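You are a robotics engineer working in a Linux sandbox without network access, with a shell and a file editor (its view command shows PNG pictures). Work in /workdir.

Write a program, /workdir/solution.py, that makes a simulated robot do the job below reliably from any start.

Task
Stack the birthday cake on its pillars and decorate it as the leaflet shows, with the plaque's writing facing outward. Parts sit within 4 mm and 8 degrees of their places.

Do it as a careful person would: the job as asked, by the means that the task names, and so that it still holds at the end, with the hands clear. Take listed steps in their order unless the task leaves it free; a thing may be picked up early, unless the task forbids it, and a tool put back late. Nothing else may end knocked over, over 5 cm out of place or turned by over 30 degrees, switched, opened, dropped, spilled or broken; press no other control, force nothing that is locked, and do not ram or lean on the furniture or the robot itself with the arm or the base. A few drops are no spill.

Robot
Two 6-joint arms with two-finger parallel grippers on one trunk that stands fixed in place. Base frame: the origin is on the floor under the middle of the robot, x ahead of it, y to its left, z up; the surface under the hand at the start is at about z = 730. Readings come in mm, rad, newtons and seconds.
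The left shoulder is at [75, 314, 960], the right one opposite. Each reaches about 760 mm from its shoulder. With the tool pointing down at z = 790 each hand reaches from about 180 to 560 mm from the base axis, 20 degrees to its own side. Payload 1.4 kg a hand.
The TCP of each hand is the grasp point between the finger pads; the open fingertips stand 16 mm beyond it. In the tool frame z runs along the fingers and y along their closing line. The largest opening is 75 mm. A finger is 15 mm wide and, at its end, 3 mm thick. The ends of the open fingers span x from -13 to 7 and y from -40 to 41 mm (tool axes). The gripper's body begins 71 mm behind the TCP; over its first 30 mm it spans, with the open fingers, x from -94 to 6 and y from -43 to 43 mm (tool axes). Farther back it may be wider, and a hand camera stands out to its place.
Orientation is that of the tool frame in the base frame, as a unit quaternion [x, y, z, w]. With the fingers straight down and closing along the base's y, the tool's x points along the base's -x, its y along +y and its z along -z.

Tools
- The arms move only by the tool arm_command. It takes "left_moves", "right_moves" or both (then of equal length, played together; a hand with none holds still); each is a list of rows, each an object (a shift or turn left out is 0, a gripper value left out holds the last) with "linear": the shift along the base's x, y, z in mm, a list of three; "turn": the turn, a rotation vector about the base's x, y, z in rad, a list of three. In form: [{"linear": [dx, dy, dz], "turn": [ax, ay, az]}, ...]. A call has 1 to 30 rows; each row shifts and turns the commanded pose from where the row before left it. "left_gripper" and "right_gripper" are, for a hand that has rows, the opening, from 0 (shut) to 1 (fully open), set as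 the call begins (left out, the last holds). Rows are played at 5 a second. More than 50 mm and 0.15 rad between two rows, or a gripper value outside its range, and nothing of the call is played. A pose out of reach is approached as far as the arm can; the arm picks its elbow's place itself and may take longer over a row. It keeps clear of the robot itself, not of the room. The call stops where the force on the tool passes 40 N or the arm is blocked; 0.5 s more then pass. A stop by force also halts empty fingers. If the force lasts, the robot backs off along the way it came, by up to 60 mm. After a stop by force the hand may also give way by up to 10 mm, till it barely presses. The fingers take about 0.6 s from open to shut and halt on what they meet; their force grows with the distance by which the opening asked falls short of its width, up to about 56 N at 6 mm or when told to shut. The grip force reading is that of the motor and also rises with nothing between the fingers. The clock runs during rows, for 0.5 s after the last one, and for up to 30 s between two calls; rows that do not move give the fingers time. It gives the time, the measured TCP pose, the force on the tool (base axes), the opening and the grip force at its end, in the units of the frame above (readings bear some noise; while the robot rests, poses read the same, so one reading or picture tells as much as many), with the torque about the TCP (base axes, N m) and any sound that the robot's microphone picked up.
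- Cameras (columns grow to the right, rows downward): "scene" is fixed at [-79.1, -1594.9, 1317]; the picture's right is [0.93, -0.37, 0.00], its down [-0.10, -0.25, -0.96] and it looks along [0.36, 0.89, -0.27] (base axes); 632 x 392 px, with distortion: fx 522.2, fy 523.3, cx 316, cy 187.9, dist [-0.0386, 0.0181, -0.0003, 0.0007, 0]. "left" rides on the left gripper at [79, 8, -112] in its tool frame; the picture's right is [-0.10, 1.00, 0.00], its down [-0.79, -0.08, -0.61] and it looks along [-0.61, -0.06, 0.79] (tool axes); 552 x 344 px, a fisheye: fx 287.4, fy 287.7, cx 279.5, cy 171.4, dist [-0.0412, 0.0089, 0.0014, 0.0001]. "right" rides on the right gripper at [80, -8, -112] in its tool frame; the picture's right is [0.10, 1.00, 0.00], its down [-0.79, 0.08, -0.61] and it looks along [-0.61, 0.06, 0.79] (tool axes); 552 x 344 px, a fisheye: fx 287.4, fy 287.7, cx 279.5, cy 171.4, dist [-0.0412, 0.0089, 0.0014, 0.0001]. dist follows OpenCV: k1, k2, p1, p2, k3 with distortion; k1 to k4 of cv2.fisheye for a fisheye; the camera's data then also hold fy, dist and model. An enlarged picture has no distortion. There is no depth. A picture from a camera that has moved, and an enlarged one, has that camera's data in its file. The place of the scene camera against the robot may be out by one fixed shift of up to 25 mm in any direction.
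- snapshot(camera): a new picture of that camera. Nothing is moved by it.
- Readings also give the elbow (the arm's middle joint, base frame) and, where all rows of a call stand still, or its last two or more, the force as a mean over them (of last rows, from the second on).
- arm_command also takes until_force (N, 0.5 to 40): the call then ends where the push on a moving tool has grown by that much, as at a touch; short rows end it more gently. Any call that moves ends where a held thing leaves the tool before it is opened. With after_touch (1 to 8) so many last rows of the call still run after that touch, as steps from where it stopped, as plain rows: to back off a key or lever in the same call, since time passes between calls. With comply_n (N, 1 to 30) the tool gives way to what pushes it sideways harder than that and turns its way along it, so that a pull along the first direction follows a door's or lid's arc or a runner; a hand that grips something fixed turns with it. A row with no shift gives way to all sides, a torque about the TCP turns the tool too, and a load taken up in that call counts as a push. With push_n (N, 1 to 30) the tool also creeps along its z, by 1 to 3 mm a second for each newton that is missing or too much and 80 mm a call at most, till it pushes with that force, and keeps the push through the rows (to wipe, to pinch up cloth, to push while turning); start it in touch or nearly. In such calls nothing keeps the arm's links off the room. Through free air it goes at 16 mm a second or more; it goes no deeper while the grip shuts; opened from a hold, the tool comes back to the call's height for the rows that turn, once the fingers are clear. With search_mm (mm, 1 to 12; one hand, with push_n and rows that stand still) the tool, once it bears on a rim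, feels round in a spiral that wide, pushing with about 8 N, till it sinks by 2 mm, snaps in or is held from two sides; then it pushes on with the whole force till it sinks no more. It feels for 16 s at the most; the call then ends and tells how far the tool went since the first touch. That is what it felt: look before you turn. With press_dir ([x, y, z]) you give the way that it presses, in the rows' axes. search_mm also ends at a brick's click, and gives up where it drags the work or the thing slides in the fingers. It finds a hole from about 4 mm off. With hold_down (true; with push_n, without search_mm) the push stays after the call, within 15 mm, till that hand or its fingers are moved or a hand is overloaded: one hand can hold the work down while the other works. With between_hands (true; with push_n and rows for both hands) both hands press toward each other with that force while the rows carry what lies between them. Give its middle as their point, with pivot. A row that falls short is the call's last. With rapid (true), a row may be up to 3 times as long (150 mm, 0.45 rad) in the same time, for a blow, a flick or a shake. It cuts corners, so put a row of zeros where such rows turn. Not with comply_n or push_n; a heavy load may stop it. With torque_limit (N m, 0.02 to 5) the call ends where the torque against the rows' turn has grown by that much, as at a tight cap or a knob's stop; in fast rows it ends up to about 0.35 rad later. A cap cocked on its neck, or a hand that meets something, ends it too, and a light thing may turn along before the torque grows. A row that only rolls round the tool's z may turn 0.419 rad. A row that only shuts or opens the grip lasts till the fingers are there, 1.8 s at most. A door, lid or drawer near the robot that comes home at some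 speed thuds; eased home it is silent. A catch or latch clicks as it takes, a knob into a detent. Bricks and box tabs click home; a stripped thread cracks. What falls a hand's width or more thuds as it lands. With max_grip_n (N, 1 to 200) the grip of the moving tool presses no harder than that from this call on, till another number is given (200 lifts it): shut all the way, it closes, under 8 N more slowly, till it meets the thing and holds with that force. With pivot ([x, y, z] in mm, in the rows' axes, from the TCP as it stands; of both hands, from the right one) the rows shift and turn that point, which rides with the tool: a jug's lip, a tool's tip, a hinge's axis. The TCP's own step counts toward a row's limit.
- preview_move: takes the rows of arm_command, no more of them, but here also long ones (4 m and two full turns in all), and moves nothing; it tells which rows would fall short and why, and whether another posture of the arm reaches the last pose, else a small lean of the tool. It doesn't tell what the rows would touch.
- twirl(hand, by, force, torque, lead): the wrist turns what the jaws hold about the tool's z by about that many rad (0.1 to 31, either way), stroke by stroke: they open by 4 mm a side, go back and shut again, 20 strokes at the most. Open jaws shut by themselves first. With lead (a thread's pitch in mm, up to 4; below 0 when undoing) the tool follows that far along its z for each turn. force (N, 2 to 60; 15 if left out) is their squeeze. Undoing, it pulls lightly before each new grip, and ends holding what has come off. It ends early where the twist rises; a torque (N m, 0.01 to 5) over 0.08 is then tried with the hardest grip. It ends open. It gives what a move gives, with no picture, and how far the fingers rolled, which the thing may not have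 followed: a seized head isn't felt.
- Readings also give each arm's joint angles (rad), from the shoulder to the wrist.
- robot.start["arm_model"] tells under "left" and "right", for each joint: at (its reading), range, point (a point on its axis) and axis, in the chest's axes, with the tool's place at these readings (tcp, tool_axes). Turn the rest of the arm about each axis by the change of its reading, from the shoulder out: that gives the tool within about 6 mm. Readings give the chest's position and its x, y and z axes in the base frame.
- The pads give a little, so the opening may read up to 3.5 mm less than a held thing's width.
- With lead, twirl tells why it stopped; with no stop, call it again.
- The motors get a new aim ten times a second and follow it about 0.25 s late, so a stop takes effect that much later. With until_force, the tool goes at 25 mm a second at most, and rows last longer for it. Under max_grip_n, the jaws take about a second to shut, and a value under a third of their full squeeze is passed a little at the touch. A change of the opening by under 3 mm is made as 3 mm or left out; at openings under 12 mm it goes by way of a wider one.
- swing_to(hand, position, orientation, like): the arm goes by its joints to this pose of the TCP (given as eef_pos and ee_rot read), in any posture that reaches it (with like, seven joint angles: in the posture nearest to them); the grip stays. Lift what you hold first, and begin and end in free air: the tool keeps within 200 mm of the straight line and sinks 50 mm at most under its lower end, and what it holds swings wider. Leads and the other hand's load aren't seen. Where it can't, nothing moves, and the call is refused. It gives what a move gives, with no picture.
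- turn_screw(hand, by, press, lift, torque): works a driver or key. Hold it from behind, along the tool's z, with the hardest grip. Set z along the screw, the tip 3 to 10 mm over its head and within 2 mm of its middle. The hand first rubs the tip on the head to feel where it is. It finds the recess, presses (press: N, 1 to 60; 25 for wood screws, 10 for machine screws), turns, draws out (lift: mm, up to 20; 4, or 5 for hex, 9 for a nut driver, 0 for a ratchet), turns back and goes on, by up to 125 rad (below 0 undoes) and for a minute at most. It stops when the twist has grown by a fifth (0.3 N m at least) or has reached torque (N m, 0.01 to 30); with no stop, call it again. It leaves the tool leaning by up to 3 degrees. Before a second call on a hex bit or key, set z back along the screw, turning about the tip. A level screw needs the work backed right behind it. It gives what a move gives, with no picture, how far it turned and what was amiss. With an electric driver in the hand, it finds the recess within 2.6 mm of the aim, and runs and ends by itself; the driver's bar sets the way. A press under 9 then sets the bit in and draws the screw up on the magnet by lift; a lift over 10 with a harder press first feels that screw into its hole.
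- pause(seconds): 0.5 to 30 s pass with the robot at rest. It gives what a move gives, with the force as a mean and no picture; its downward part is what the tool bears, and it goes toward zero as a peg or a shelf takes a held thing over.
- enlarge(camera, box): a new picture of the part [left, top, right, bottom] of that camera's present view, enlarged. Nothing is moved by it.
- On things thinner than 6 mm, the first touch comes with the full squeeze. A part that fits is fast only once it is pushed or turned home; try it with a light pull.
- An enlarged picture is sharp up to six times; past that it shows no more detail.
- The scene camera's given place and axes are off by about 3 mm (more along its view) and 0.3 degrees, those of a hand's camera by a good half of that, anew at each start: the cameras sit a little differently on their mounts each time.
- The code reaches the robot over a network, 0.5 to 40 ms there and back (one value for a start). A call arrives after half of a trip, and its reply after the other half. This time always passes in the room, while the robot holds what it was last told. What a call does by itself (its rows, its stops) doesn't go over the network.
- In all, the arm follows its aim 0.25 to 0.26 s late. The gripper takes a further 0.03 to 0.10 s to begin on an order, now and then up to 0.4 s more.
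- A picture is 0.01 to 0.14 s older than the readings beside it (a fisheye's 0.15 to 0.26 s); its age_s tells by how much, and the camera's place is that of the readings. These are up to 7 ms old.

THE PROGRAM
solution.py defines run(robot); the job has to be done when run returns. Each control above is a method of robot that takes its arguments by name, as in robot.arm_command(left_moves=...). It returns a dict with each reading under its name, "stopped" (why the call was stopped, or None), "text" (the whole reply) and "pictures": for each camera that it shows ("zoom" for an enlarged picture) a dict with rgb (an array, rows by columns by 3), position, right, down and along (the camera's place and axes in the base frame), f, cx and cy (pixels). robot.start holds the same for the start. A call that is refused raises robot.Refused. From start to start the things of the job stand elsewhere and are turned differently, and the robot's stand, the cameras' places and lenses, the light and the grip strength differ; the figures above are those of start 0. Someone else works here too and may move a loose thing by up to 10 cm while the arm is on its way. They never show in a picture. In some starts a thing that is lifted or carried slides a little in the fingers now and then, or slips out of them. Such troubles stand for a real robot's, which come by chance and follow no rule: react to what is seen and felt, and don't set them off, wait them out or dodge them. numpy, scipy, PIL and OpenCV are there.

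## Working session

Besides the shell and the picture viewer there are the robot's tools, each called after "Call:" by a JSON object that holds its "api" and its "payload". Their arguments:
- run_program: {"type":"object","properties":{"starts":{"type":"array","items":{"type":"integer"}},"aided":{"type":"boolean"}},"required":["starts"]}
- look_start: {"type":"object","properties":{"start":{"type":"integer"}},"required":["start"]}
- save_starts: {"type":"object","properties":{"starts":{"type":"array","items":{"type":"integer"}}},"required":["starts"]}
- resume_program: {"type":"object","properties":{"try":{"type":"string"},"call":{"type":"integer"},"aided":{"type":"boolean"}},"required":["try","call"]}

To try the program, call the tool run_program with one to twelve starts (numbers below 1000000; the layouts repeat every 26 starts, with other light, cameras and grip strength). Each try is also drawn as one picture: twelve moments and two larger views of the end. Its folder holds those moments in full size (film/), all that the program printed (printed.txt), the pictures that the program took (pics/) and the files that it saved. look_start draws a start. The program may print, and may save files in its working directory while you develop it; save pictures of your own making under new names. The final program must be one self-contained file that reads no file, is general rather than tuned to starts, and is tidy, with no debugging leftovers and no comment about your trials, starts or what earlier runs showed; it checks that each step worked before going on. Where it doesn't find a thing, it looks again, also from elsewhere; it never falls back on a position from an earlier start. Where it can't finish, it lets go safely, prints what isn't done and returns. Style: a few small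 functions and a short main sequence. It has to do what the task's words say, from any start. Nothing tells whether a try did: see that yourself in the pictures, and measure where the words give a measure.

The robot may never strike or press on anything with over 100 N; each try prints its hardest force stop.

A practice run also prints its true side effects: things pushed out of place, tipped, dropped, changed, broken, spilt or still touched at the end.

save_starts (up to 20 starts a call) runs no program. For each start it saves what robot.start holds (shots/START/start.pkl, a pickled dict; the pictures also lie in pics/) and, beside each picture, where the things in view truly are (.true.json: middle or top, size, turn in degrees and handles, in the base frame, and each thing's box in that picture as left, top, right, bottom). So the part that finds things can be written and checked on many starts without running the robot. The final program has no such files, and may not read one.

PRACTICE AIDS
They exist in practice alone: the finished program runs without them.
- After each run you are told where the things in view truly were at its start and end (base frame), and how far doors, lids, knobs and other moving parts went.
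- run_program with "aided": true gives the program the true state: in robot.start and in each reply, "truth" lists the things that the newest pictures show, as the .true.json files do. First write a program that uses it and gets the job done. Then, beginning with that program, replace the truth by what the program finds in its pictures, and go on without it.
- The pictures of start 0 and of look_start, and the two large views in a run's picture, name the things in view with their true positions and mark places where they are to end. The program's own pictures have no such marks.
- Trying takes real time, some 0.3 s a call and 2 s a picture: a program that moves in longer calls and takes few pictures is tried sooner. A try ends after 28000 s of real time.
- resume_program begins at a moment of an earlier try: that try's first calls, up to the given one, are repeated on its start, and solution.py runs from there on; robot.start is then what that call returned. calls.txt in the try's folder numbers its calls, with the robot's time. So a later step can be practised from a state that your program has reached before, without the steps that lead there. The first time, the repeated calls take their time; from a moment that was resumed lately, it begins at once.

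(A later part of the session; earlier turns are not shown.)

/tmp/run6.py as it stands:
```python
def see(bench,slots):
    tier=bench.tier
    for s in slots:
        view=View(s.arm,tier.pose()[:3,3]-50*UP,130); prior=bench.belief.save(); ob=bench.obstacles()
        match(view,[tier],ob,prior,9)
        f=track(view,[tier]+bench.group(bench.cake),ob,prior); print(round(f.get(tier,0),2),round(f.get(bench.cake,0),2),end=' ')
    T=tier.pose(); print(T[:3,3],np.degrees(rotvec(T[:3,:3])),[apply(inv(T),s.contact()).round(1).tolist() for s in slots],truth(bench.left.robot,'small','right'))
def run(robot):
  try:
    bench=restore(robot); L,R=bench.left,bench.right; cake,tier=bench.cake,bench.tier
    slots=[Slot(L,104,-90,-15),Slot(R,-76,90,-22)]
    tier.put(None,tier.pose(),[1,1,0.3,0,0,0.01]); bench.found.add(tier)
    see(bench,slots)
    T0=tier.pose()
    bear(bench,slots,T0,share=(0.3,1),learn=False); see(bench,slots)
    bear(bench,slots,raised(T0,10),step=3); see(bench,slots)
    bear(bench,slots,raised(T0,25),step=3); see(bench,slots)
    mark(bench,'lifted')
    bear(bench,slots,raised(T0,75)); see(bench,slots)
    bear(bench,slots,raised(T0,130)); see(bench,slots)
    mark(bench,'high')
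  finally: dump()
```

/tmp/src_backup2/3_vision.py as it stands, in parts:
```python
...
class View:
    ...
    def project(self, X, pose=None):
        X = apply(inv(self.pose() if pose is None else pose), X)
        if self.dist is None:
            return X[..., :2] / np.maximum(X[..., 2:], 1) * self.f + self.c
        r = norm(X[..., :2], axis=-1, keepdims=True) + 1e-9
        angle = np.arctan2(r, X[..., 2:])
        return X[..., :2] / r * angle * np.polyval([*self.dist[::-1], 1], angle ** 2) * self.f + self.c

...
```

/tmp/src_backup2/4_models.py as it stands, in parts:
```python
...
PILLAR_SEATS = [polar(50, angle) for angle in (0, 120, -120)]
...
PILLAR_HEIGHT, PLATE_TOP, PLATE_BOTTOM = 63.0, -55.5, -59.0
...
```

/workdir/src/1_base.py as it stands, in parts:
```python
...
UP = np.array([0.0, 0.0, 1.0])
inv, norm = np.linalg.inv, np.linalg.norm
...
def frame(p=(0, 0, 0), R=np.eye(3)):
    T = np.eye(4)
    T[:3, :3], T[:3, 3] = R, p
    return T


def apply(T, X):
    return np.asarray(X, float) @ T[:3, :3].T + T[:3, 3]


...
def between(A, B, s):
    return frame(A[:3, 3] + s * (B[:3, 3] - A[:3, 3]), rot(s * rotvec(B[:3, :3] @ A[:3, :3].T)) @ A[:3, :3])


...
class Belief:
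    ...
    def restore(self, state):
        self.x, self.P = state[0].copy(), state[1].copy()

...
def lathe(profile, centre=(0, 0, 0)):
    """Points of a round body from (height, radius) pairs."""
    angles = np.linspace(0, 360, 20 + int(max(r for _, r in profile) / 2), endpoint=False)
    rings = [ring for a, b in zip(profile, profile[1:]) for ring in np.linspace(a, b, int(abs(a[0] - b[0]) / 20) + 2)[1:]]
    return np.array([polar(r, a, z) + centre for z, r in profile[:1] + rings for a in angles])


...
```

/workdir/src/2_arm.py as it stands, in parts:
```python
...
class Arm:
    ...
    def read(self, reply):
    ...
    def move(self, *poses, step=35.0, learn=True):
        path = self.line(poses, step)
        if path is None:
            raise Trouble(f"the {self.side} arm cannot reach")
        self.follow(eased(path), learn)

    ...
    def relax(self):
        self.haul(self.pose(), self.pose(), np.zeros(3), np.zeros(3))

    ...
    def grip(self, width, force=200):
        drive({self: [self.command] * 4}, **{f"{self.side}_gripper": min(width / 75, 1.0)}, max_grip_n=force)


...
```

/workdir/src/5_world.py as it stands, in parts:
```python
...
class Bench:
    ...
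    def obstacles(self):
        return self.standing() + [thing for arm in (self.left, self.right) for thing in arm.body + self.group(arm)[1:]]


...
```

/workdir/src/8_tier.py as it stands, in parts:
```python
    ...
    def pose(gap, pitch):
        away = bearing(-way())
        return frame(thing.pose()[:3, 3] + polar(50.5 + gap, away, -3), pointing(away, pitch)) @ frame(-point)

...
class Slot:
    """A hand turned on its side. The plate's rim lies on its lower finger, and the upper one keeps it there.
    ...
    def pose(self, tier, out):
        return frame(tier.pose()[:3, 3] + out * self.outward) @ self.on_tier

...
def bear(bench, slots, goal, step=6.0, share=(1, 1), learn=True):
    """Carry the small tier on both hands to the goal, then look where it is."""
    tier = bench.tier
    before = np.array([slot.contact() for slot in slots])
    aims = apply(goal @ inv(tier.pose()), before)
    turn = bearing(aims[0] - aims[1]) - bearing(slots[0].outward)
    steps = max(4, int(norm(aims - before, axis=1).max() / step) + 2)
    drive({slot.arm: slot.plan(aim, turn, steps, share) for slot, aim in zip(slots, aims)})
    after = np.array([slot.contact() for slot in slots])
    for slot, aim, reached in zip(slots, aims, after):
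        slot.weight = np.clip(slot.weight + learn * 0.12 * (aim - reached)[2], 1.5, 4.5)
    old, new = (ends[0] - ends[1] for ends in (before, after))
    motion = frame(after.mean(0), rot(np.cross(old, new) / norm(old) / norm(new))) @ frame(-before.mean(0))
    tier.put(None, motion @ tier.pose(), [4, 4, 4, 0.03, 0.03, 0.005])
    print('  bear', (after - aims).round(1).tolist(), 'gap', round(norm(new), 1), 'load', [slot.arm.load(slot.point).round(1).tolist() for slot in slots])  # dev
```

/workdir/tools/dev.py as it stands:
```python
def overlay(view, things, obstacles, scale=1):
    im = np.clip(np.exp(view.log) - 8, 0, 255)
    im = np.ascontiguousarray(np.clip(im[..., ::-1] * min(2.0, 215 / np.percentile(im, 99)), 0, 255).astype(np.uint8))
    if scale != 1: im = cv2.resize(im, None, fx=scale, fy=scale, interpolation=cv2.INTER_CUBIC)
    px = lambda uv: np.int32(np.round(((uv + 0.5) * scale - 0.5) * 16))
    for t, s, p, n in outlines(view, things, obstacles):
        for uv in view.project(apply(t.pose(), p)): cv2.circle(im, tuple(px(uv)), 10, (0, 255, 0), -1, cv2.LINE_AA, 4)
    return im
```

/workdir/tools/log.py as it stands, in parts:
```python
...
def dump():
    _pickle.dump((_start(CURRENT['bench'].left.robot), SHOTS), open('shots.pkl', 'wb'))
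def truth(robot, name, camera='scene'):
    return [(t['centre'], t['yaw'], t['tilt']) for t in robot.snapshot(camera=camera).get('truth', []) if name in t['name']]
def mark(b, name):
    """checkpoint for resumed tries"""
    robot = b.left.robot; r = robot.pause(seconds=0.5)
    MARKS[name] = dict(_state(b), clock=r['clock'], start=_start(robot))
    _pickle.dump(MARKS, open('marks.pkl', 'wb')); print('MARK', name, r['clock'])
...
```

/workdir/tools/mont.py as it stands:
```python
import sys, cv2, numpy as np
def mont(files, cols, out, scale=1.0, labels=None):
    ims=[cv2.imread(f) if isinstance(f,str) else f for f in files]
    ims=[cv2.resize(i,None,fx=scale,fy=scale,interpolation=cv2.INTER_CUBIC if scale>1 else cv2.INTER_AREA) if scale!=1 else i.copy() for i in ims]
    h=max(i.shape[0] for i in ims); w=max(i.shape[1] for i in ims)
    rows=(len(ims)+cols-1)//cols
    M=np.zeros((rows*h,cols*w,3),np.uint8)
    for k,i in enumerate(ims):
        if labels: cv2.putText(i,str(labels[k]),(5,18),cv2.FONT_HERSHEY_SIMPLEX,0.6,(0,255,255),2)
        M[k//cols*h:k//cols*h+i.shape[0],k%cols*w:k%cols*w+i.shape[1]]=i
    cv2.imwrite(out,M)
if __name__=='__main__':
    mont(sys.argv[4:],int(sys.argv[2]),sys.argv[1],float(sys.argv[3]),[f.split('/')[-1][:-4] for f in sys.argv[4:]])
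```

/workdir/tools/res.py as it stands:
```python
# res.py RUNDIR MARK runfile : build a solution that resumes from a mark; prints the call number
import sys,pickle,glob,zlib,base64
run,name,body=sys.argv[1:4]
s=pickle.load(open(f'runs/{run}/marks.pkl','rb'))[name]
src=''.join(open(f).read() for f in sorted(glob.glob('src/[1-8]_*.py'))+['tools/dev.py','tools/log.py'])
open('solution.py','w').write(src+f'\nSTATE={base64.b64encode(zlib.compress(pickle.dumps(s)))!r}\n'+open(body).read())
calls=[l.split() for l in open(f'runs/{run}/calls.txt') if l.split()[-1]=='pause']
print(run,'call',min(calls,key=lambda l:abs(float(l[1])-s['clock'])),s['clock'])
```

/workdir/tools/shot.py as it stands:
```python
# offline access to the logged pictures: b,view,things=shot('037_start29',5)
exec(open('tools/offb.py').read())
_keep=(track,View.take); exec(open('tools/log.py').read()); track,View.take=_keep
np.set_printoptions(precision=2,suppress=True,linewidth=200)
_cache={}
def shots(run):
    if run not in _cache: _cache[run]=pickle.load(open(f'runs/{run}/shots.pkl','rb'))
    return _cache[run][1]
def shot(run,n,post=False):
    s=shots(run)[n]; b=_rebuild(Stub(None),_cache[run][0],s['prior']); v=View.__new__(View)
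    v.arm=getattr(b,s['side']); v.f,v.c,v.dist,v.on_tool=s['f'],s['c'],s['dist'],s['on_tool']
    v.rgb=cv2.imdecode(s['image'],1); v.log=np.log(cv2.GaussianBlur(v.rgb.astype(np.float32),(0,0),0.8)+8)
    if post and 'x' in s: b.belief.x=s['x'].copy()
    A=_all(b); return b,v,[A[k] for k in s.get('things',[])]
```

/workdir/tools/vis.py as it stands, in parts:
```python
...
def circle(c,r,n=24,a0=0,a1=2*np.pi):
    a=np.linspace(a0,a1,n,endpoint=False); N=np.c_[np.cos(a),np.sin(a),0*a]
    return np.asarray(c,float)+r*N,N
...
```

Call:
{"api": "resume_program", "payload": {"try": "040_start29", "call": 414, "aided": true}}

```text
start 29: the program ran to its end; ended at 813 s after 25 calls; force stops 0; side effects: cake high is still touched; picture: runs/041_start29/film.png
truly, at the start (base frame, mm): large cake tier middle [610.0, -39.0, 775.0], turned -87.0 degrees; small cake tier middle [564.0, -293.0, 807.0], turned -94.0 degrees; pink sugar rose middle [510.0, 382.0, 760.0], turned -91.0 degrees; yellow sugar rose middle [509.0, 330.0, 760.0], turned -91.0 degrees; pink sugar rose middle [507.0, 278.0, 760.0], turned -91.0 degrees; yellow sugar rose middle [506.0, 226.0, 760.0], turned -91.0 degrees; yellow sugar rose middle [505.0, 174.0, 760.0], turned -91.0 degrees; pink sugar rose middle [561.0, 380.0, 760.0], turned -91.0 degrees; yellow sugar rose middle [559.0, 328.0, 760.0], turned -91.0 degrees; pink sugar rose middle [558.0, 276.0, 760.0], turned -91.0 degrees; gold crown middle [557.0, 224.0, 765.0], turned -91.0 degrees; blue candle middle [556.0, 172.0, 782.0], turned -91.0 degrees; blue candle middle [612.0, 379.0, 782.0], turned -91.0 degrees; blue candle middle [610.0, 327.0, 782.0], turned -91.0 degrees; blue candle middle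 [609.0, 275.0, 782.0], turned -91.0 degrees; blue candle middle [608.0, 223.0, 782.0], turned -91.0 degrees
truly, at the end (base frame, mm): large cake tier middle [311.0, -68.0, 775.0], turned -92.0 degrees; small cake tier middle [522.0, -157.0, 935.0], turned -99.0 degrees; pink sugar rose middle [361.0, 11.0, 818.0], turned -144.0 degrees; yellow sugar rose middle [509.0, 330.0, 760.0], turned -91.0 degrees; pink sugar rose middle [357.0, -150.0, 818.0], turned -128.0 degrees; yellow sugar rose middle [506.0, 226.0, 760.0], turned -91.0 degrees; yellow sugar rose middle [505.0, 174.0, 760.0], turned -91.0 degrees; pink sugar rose middle [242.0, -7.0, 818.0], turned -159.0 degrees; yellow sugar rose middle [560.0, 328.0, 760.0], turned -91.0 degrees; pink sugar rose middle [239.0, -127.0, 818.0], turned -109.0 degrees; gold crown middle [557.0, 224.0, 765.0], turned -91.0 degrees; blue candle middle [556.0, 172.0, 782.0], turned -91.0 degrees; blue candle middle [612.0, 379.0, 782.0], turned -91.0 degrees; blue candle middle [610.0, 327.0, 782.0], turned -91.0 degrees; blue candle middle [609.0, 275.0, 782.0], turned -91.0 degrees; blue candle middle [608.0, 223.0, 782.0], turned -91.0 degrees
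[0]0.74 0 [1]0.63 0 [ 529.4 -144.3  843.8] [ 0.   0.3 -6. ] [[-30.5, 80.3, -59.7], [29.0, -80.9, -58.8]] [([521.0, -156.0, 807.0], -98.0, 0)]
  bear [[-1.2, -6.0, 1.0], [-1.2, 2.1, 1.3]] gap 164.1 load [[0.0, -0.3, 0.4], [-0.5, 1.9, 0.9]]
[2]0.75 0 [3]0.71 0 [ 528.  -145.9  845.5] [-0.1  0.  -5.3] [[-29.7, 76.2, -60.3], [27.9, -77.2, -59.4]] [([521.0, -156.0, 807.0], -98.0, 0)]
  bear [[-1.3, -0.4, -6.5], [-2.3, -0.4, -0.9]] gap 163.7 load [[0.3, -2.0, 2.3], [0.3, 3.0, 2.5]]
[4]0.72 0 [5]0.71 0 [ 525.7 -142.7  850.4] [-1.7 -1.5 -6.3] [[-30.1, 75.7, -60.4], [28.5, -77.3, -59.8]] [([520.0, -154.0, 811.0], -99.0, 2)]
  bear [[-0.2, -2.0, 2.8], [0.8, -0.2, 0.8]] gap 162.4 load [[0.9, -2.4, 2.8], [-0.9, 2.5, 3.0]]
[6]0.68 0 [7]0.62 0 [ 528.3 -146.3  871.4] [ 1.5 -0.7 -5.5] [[-29.0, 74.5, -61.2], [28.1, -77.2, -60.4]] [([522.0, -156.0, 831.0], -98.0, 1)]
MARK lifted 802.2
  bear [[-1.0, 0.1, -4.7], [-0.5, 0.1, 1.3]] gap 162.3 load [[-0.4, -1.5, 2.5], [0.3, 2.8, 2.6]]
[8]0.75 0 [9]0.65 0 [ 526.3 -140.9  916.2] [-2.9 -1.2 -5.9] [[-28.8, 74.8, -60.3], [29.5, -77.5, -60.3]] [([521.0, -154.0, 877.0], -99.0, 2)]
  bear [[1.0, -0.8, 4.7], [-1.9, -0.1, -4.2]] gap 161.9 load [[-0.1, -2.0, 2.9], [0.3, 2.8, 2.9]]
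[10]0.73 0 [11]0.58 0 [ 528.3 -148.1  974.6] [ 3.3  0.1 -6.9] [[-28.6, 73.8, -61.0], [29.7, -76.8, -60.8]] [([522.0, -157.0, 935.0], -99.0, 4)]
MARK high 812.6
```

```bash
cd /workdir; sed -i 's/learn \* 0.12 \* (aim/learn * 0.05 * (aim/' src/8_tier.py; python3 - <<'EOF'
s=open('/tmp/run6.py').read()
s=s[:s.index('def run')]+'''def run(robot):
  try:
    bench=restore(robot); L,R=bench.left,bench.right; cake,tier=bench.cake,bench.tier
    slots=[Slot(L,104,-90,-15),Slot(R,-76,90,-22)]
    for s in slots: s.weight=2.8
    place=lambda h: cake.pose()@frame(UP*(PILLAR_HEIGHT-PLATE_BOTTOM+h))
    def err(): 
        d=inv(place(0))@tier.pose(); print('   studs',[(apply(d,p-74*UP)-p+74*UP).round(1).tolist() for p in PILLAR_SEATS],truth(robot,'large','right'))
    bear(bench,slots,between(tier.pose(),place(38),0.5)); see(bench,slots)
    bear(bench,slots,place(38)); see(bench,slots); err()
    mark(bench,'over')
    bear(bench,slots,place(24),step=3,learn=False); see(bench,slots); err()
    bear(bench,slots,place(19),step=3,learn=False); see(bench,slots); err()
    bear(bench,slots,place(5),step=3,learn=False); see(bench,slots); err()
    bear(bench,slots,place(-1),step=3,share=(0,0.4),learn=False); see(bench,slots); err()
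    mark(bench,'down')
    for s in slots: s.arm.relax()
    for s in slots: s.arm.grip(22)
    for s in slots: s.arm.move(frame(35*s.outward)@s.arm.pose(),step=5)
    see(bench,slots); err()
    mark(bench,'free')
  finally: dump()
'''
open('/tmp/run7.py','w').write(s)
EOF
python3 tools/res.py 041_start29 high /tmp/run7.py
```

```text
041_start29 call ['439', '812.6', 's', 'pause'] 812.6
```

Call:
{"api": "resume_program", "payload": {"try": "041_start29", "call": 439, "aided": true}}

```text
start 29: the program ran to its end; ended at 866 s after 42 calls; force stops 0; side effects: none; picture: runs/042_start29/film.png
truly, at the start (base frame, mm): large cake tier middle [610.0, -39.0, 775.0], turned -87.0 degrees; small cake tier middle [564.0, -293.0, 807.0], turned -94.0 degrees; pink sugar rose middle [510.0, 382.0, 760.0], turned -91.0 degrees; yellow sugar rose middle [509.0, 330.0, 760.0], turned -91.0 degrees; pink sugar rose middle [507.0, 278.0, 760.0], turned -91.0 degrees; yellow sugar rose middle [506.0, 226.0, 760.0], turned -91.0 degrees; yellow sugar rose middle [505.0, 174.0, 760.0], turned -91.0 degrees; pink sugar rose middle [561.0, 380.0, 760.0], turned -91.0 degrees; yellow sugar rose middle [559.0, 328.0, 760.0], turned -91.0 degrees; pink sugar rose middle [558.0, 276.0, 760.0], turned -91.0 degrees; gold crown middle [557.0, 224.0, 765.0], turned -91.0 degrees; blue candle middle [556.0, 172.0, 782.0], turned -91.0 degrees; blue candle middle [612.0, 379.0, 782.0], turned -91.0 degrees; blue candle middle [610.0, 327.0, 782.0], turned -91.0 degrees; blue candle middle [609.0, 275.0, 782.0], turned -91.0 degrees; blue candle middle [608.0, 223.0, 782.0], turned -91.0 degrees
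truly, at the end (base frame, mm): large cake tier middle [311.0, -68.0, 775.0], turned -92.0 degrees; small cake tier middle [311.0, -70.0, 904.0], turned -92.0 degrees; pink sugar rose middle [361.0, 11.0, 818.0], turned -144.0 degrees; pink sugar rose middle [357.0, -150.0, 818.0], turned -128.0 degrees; yellow sugar rose middle [506.0, 226.0, 760.0], turned -91.0 degrees; yellow sugar rose middle [505.0, 174.0, 760.0], turned -91.0 degrees; pink sugar rose middle [242.0, -7.0, 818.0], turned -159.0 degrees; pink sugar rose middle [239.0, -127.0, 818.0], turned -109.0 degrees; gold crown middle [557.0, 224.0, 765.0], turned -91.0 degrees; blue candle middle [556.0, 172.0, 782.0], turned -91.0 degrees; blue candle middle [608.0, 223.0, 782.0], turned -91.0 degrees; blue candle middle [607.0, 171.0, 782.0], turned -91.0 degrees; chocolate plaque middle [349.0, -419.0, 792.0], turned -72.0 degrees; white pillar middle [285.0, -111.0, 829.0], turned -37.0 degrees; white pillar middle [288.0, -25.0, 829.0], turned -36.0 degrees; white pillar middle [361.0, -70.0, 830.0], turned 13.0 degrees
  bear [[1.9, 0.6, 1.9], [0.5, -0.3, 4.1]] gap 162.0 load [[0.8, -3.4, 2.1], [-1.0, 2.7, 2.0]]
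[0]0.74 0.83 [1]0.66 0.91 [ 423.  -107.1  978.7] [ 1.  -0.8 -4.8] [[-30.3, 77.9, -58.6], [29.7, -75.2, -60.1]] [([418.0, -112.0, 941.0], -97.0, 2)]
  bear [[0.6, -0.8, 4.3], [0.5, -0.7, 6.2]] gap 164.3 load [[1.4, -3.8, 2.0], [-1.1, 3.5, 1.6]]
[2]0.69 0.66 [3]0.45 1.0 [316.  -61.1 986.3] [ 1.2 -0.6 -0.6] [[-29.9, 74.6, -60.5], [29.0, -78.6, -58.0]] [([311.0, -66.0, 949.0], -92.0, 1)]
   studs [[0.5, 1.9, 45.4], [0.7, 2.3, 45.5], [0.3, 2.3, 43.7]] [([311.0, -68.0, 775.0], -92.0, 0)]
MARK over 829.5
  bear [[0.3, 0.4, -1.9], [-1.0, -0.0, 1.0]] gap 164.2 load [[1.0, -3.2, 2.1], [-0.6, 2.7, 2.3]]
[4]0.68 0.64 [5]0.3 0.88 [315.2 -60.1 966.1] [-0.6 -1.  -0.8] [[-30.0, 74.0, -61.1], [28.3, -80.0, -58.6]] [([311.0, -67.0, 928.0], -92.0, 1)]
   studs [[-0.4, 0.6, 25.5], [-0.1, 1.1, 23.7], [-0.7, 1.1, 24.7]] [([311.0, -68.0, 775.0], -92.0, 0)]
  bear [[-0.8, 0.8, -2.1], [-1.6, -0.1, 1.6]] gap 165.3 load [[1.0, -2.9, 2.3], [0.1, 3.3, 2.1]]
[6]0.63 0.5 [7]0.47 1.0 [314.3 -59.8 960.7] [-1.1 -1.1 -0.7] [[-29.8, 73.9, -61.8], [28.4, -81.0, -59.0]] [([310.0, -68.0, 923.0], -93.0, 1)]
   studs [[-1.3, 0.4, 20.2], [-1.1, 0.7, 18.0], [-1.5, 0.7, 19.6]] [([311.0, -68.0, 775.0], -92.0, 0)]
  bear [[-0.1, 0.0, -2.5], [-2.6, -0.1, -0.5]] gap 164.8 load [[1.0, -2.3, 2.7], [-0.2, 3.0, 2.1]]
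[8]0.67 0.6 [9]0.57 0.96 [314.8 -61.5 945.2] [-0.2 -0.5 -1.2] [[-29.0, 73.4, -62.1], [28.2, -81.1, -58.9]] [([311.0, -69.0, 907.0], -93.0, 1)]
   studs [[-1.6, -0.7, 4.2], [-1.0, 0.4, 3.4], [-2.2, 0.4, 3.7]] [([311.0, -68.0, 775.0], -92.0, 0)]
  bear [[-1.9, -0.1, 0.1], [-3.6, 0.1, 0.2]] gap 164.0 load [[0.7, -1.5, -0.8], [0.9, 1.6, 0.3]]
[10]0.62 0.56 [11]0.58 1.0 [315.5 -61.8 941.7] [ 0.4 -0.2 -1. ] [[-30.3, 72.3, -62.6], [26.7, -81.7, -59.4]] [([311.0, -69.0, 904.0], -93.0, 0)]
   studs [[-1.2, 0.1, 0.5], [-0.8, 0.8, 0.6], [-1.7, 0.8, -0.1]] [([311.0, -68.0, 775.0], -92.0, 0)]
MARK down 849.5
[12]0.63 0.72 [13]0.43 0.94 [315.8 -61.9 941.7] [ 0.6 -0.  -1. ] [[-41.0, 105.6, -61.4], [32.7, -116.8, -59.4]] [([311.0, -70.0, 904.0], -92.0, 0)]
   studs [[-1.2, 0.0, 0.4], [-0.8, 0.7, 0.8], [-1.6, 0.7, -0.1]] [([311.0, -68.0, 775.0], -92.0, 0)]
MARK free 866.2
```

View /workdir/runs/042_start29/film.png

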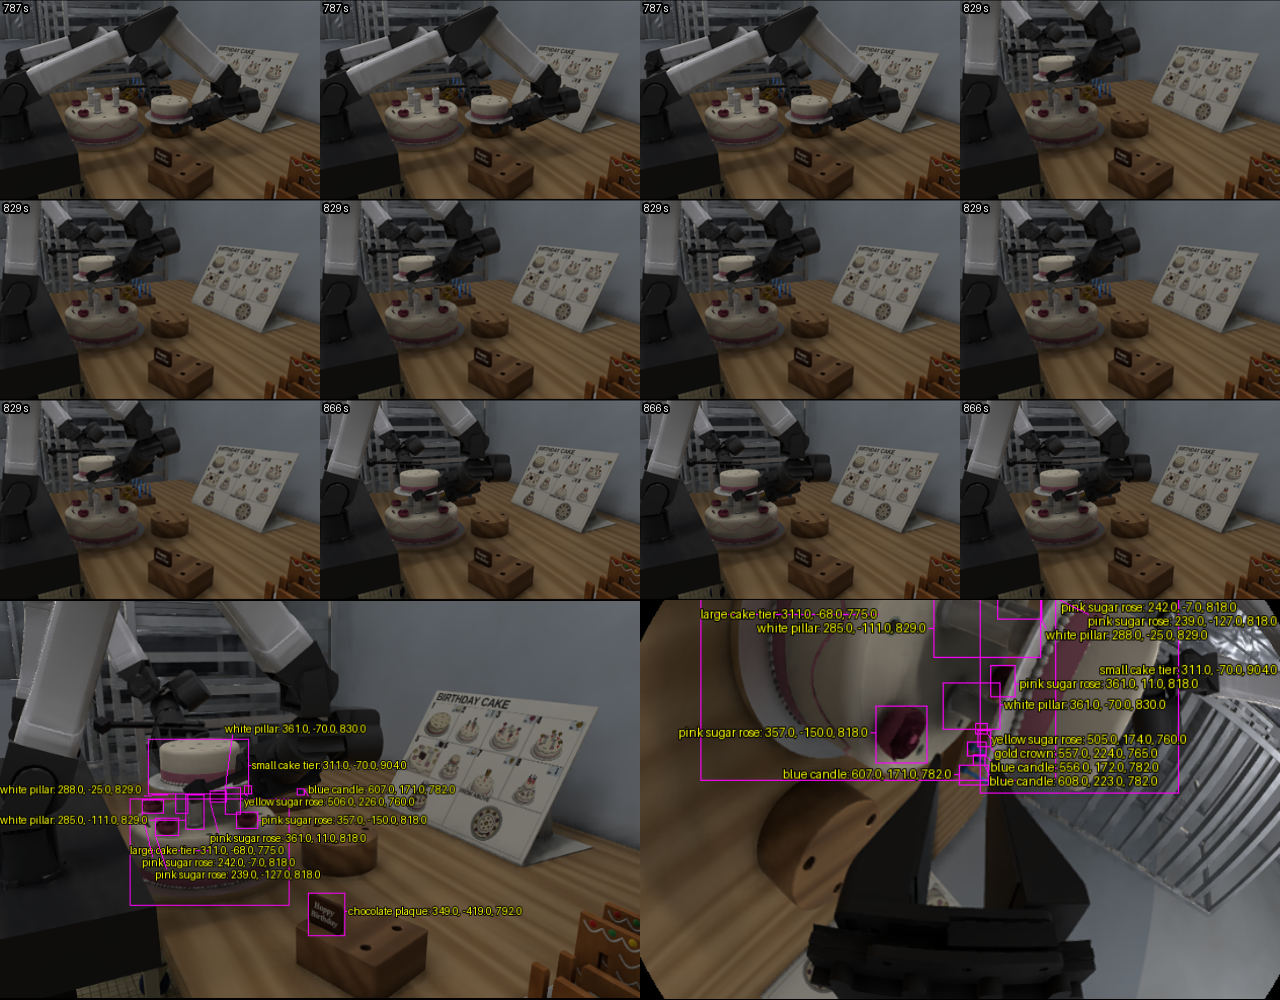

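```bash
cd /workdir
python3 tools/mont.py /tmp/m.png 4 0.7 runs/042_start29/ov_0{02,03,04,05,08,09,12,13}.jpg
```

```text
(no output)
```

View /tmp/m.png

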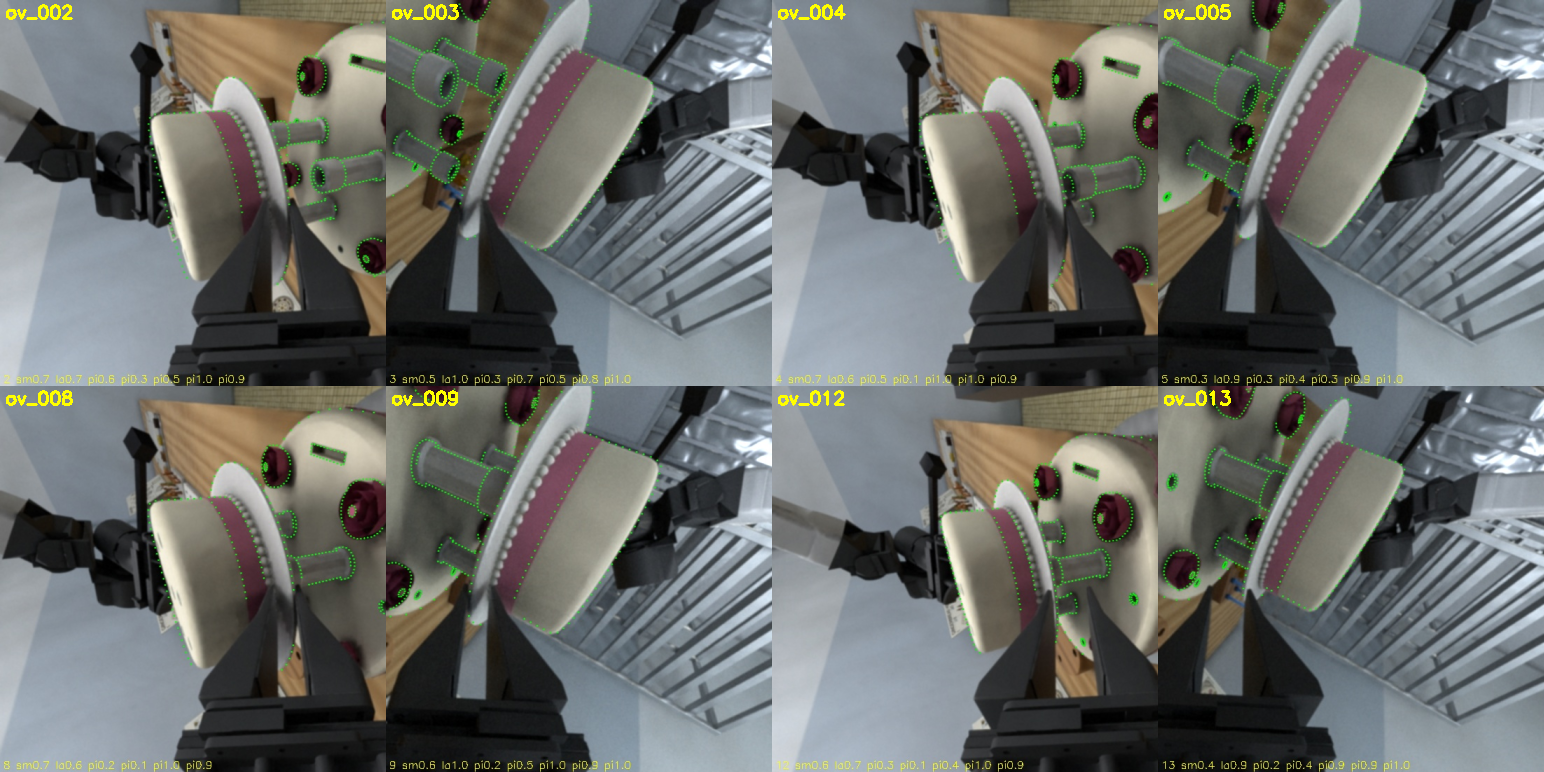

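```bash
cd /workdir; python3 - <<'EOF'
import json,cv2,numpy as np,sys
sys.path.insert(0,'tools'); from mont import mont
ims=[cv2.imread(f'shots/{s}/pics/000_scene.png') for s in range(26)]
mont(ims,5,'/tmp/m.png',0.62,list(range(26)))
EOF
```

```text
(no output)
```

View /tmp/m.png

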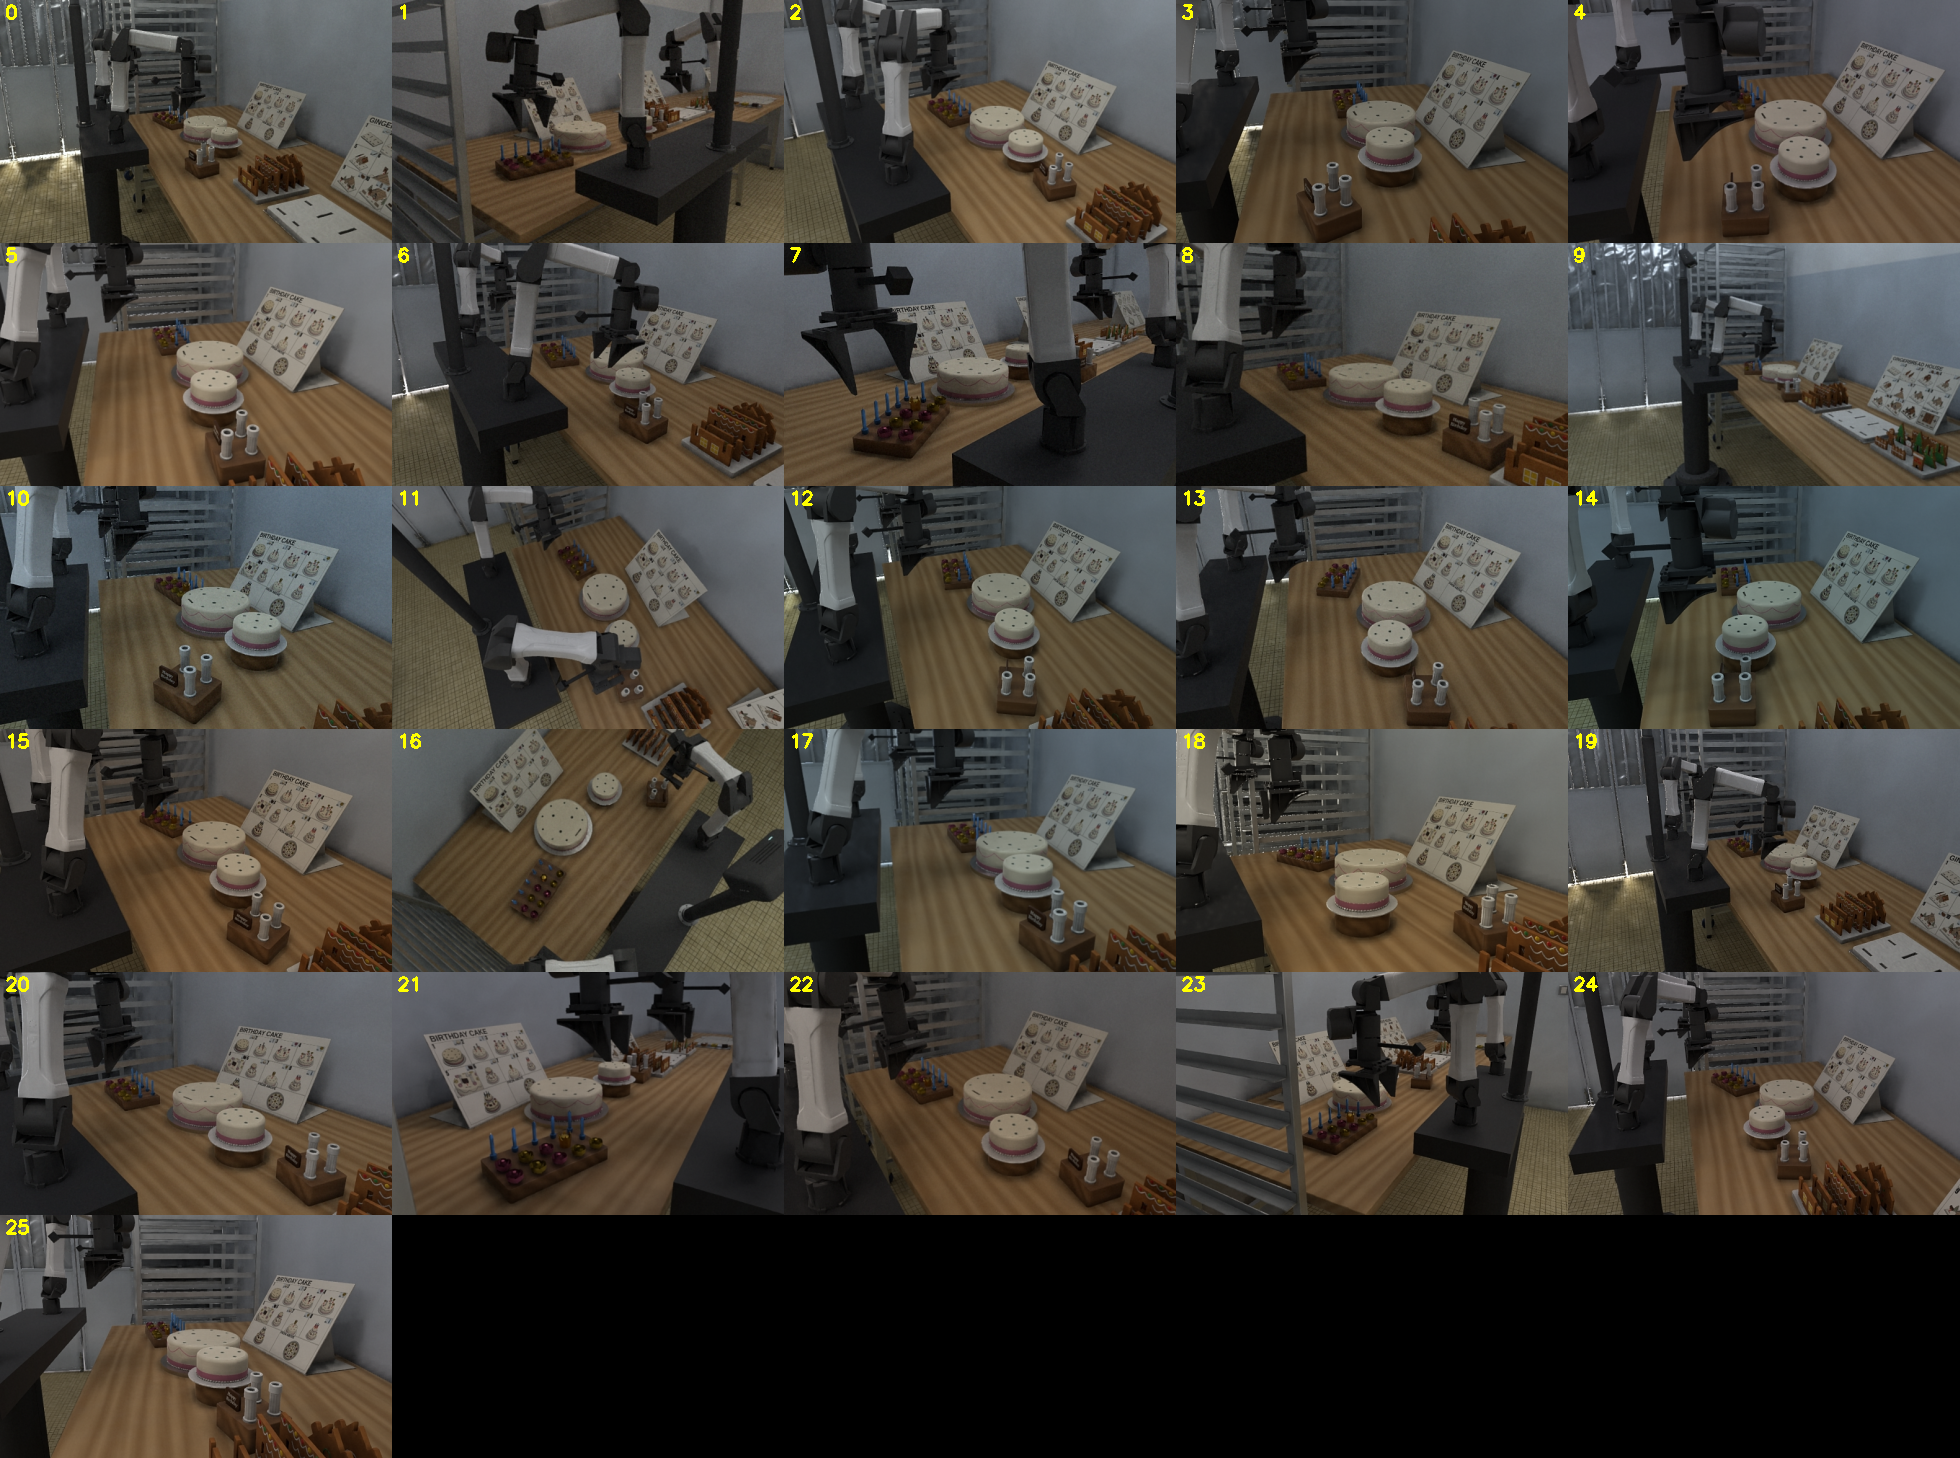

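```bash
cd /workdir; python3 tools/mont.py /tmp/m.png 3 0.9 runs/039_start29/ov_0{05,20,34,46,66,87}.jpg; cat > /tmp/t.py <<'EOF'
exec(open('tools/shot.py').read())
ims=[]
for n in (34,87,35):
    b,v,things=shot('039_start29',n,True); im=overlay(v,things,b.obstacles(),1)
    for root,pts,r in ((b.block,[(-28,-30,0),(28,30,0),(28,-30,0)],5.6),(b.tray,[(50.7 * (k // 5 - 1), 52 * (2 - k % 5), 0) for k in range(15)],3.5)):
        for p in pts:
            for uv in v.project(apply(root.pose(),lathe([(0,r)],p))): cv2.circle(im,tuple(np.int32(np.clip(uv*16,-1e5,1e5))),8,(0,0,255),-1,cv2.LINE_AA,4)
    ims.append(im)
mont(ims,3,'/tmp/m.png',1.2)
EOF
python3 /tmp/t.py
```

```text
(no output)
```

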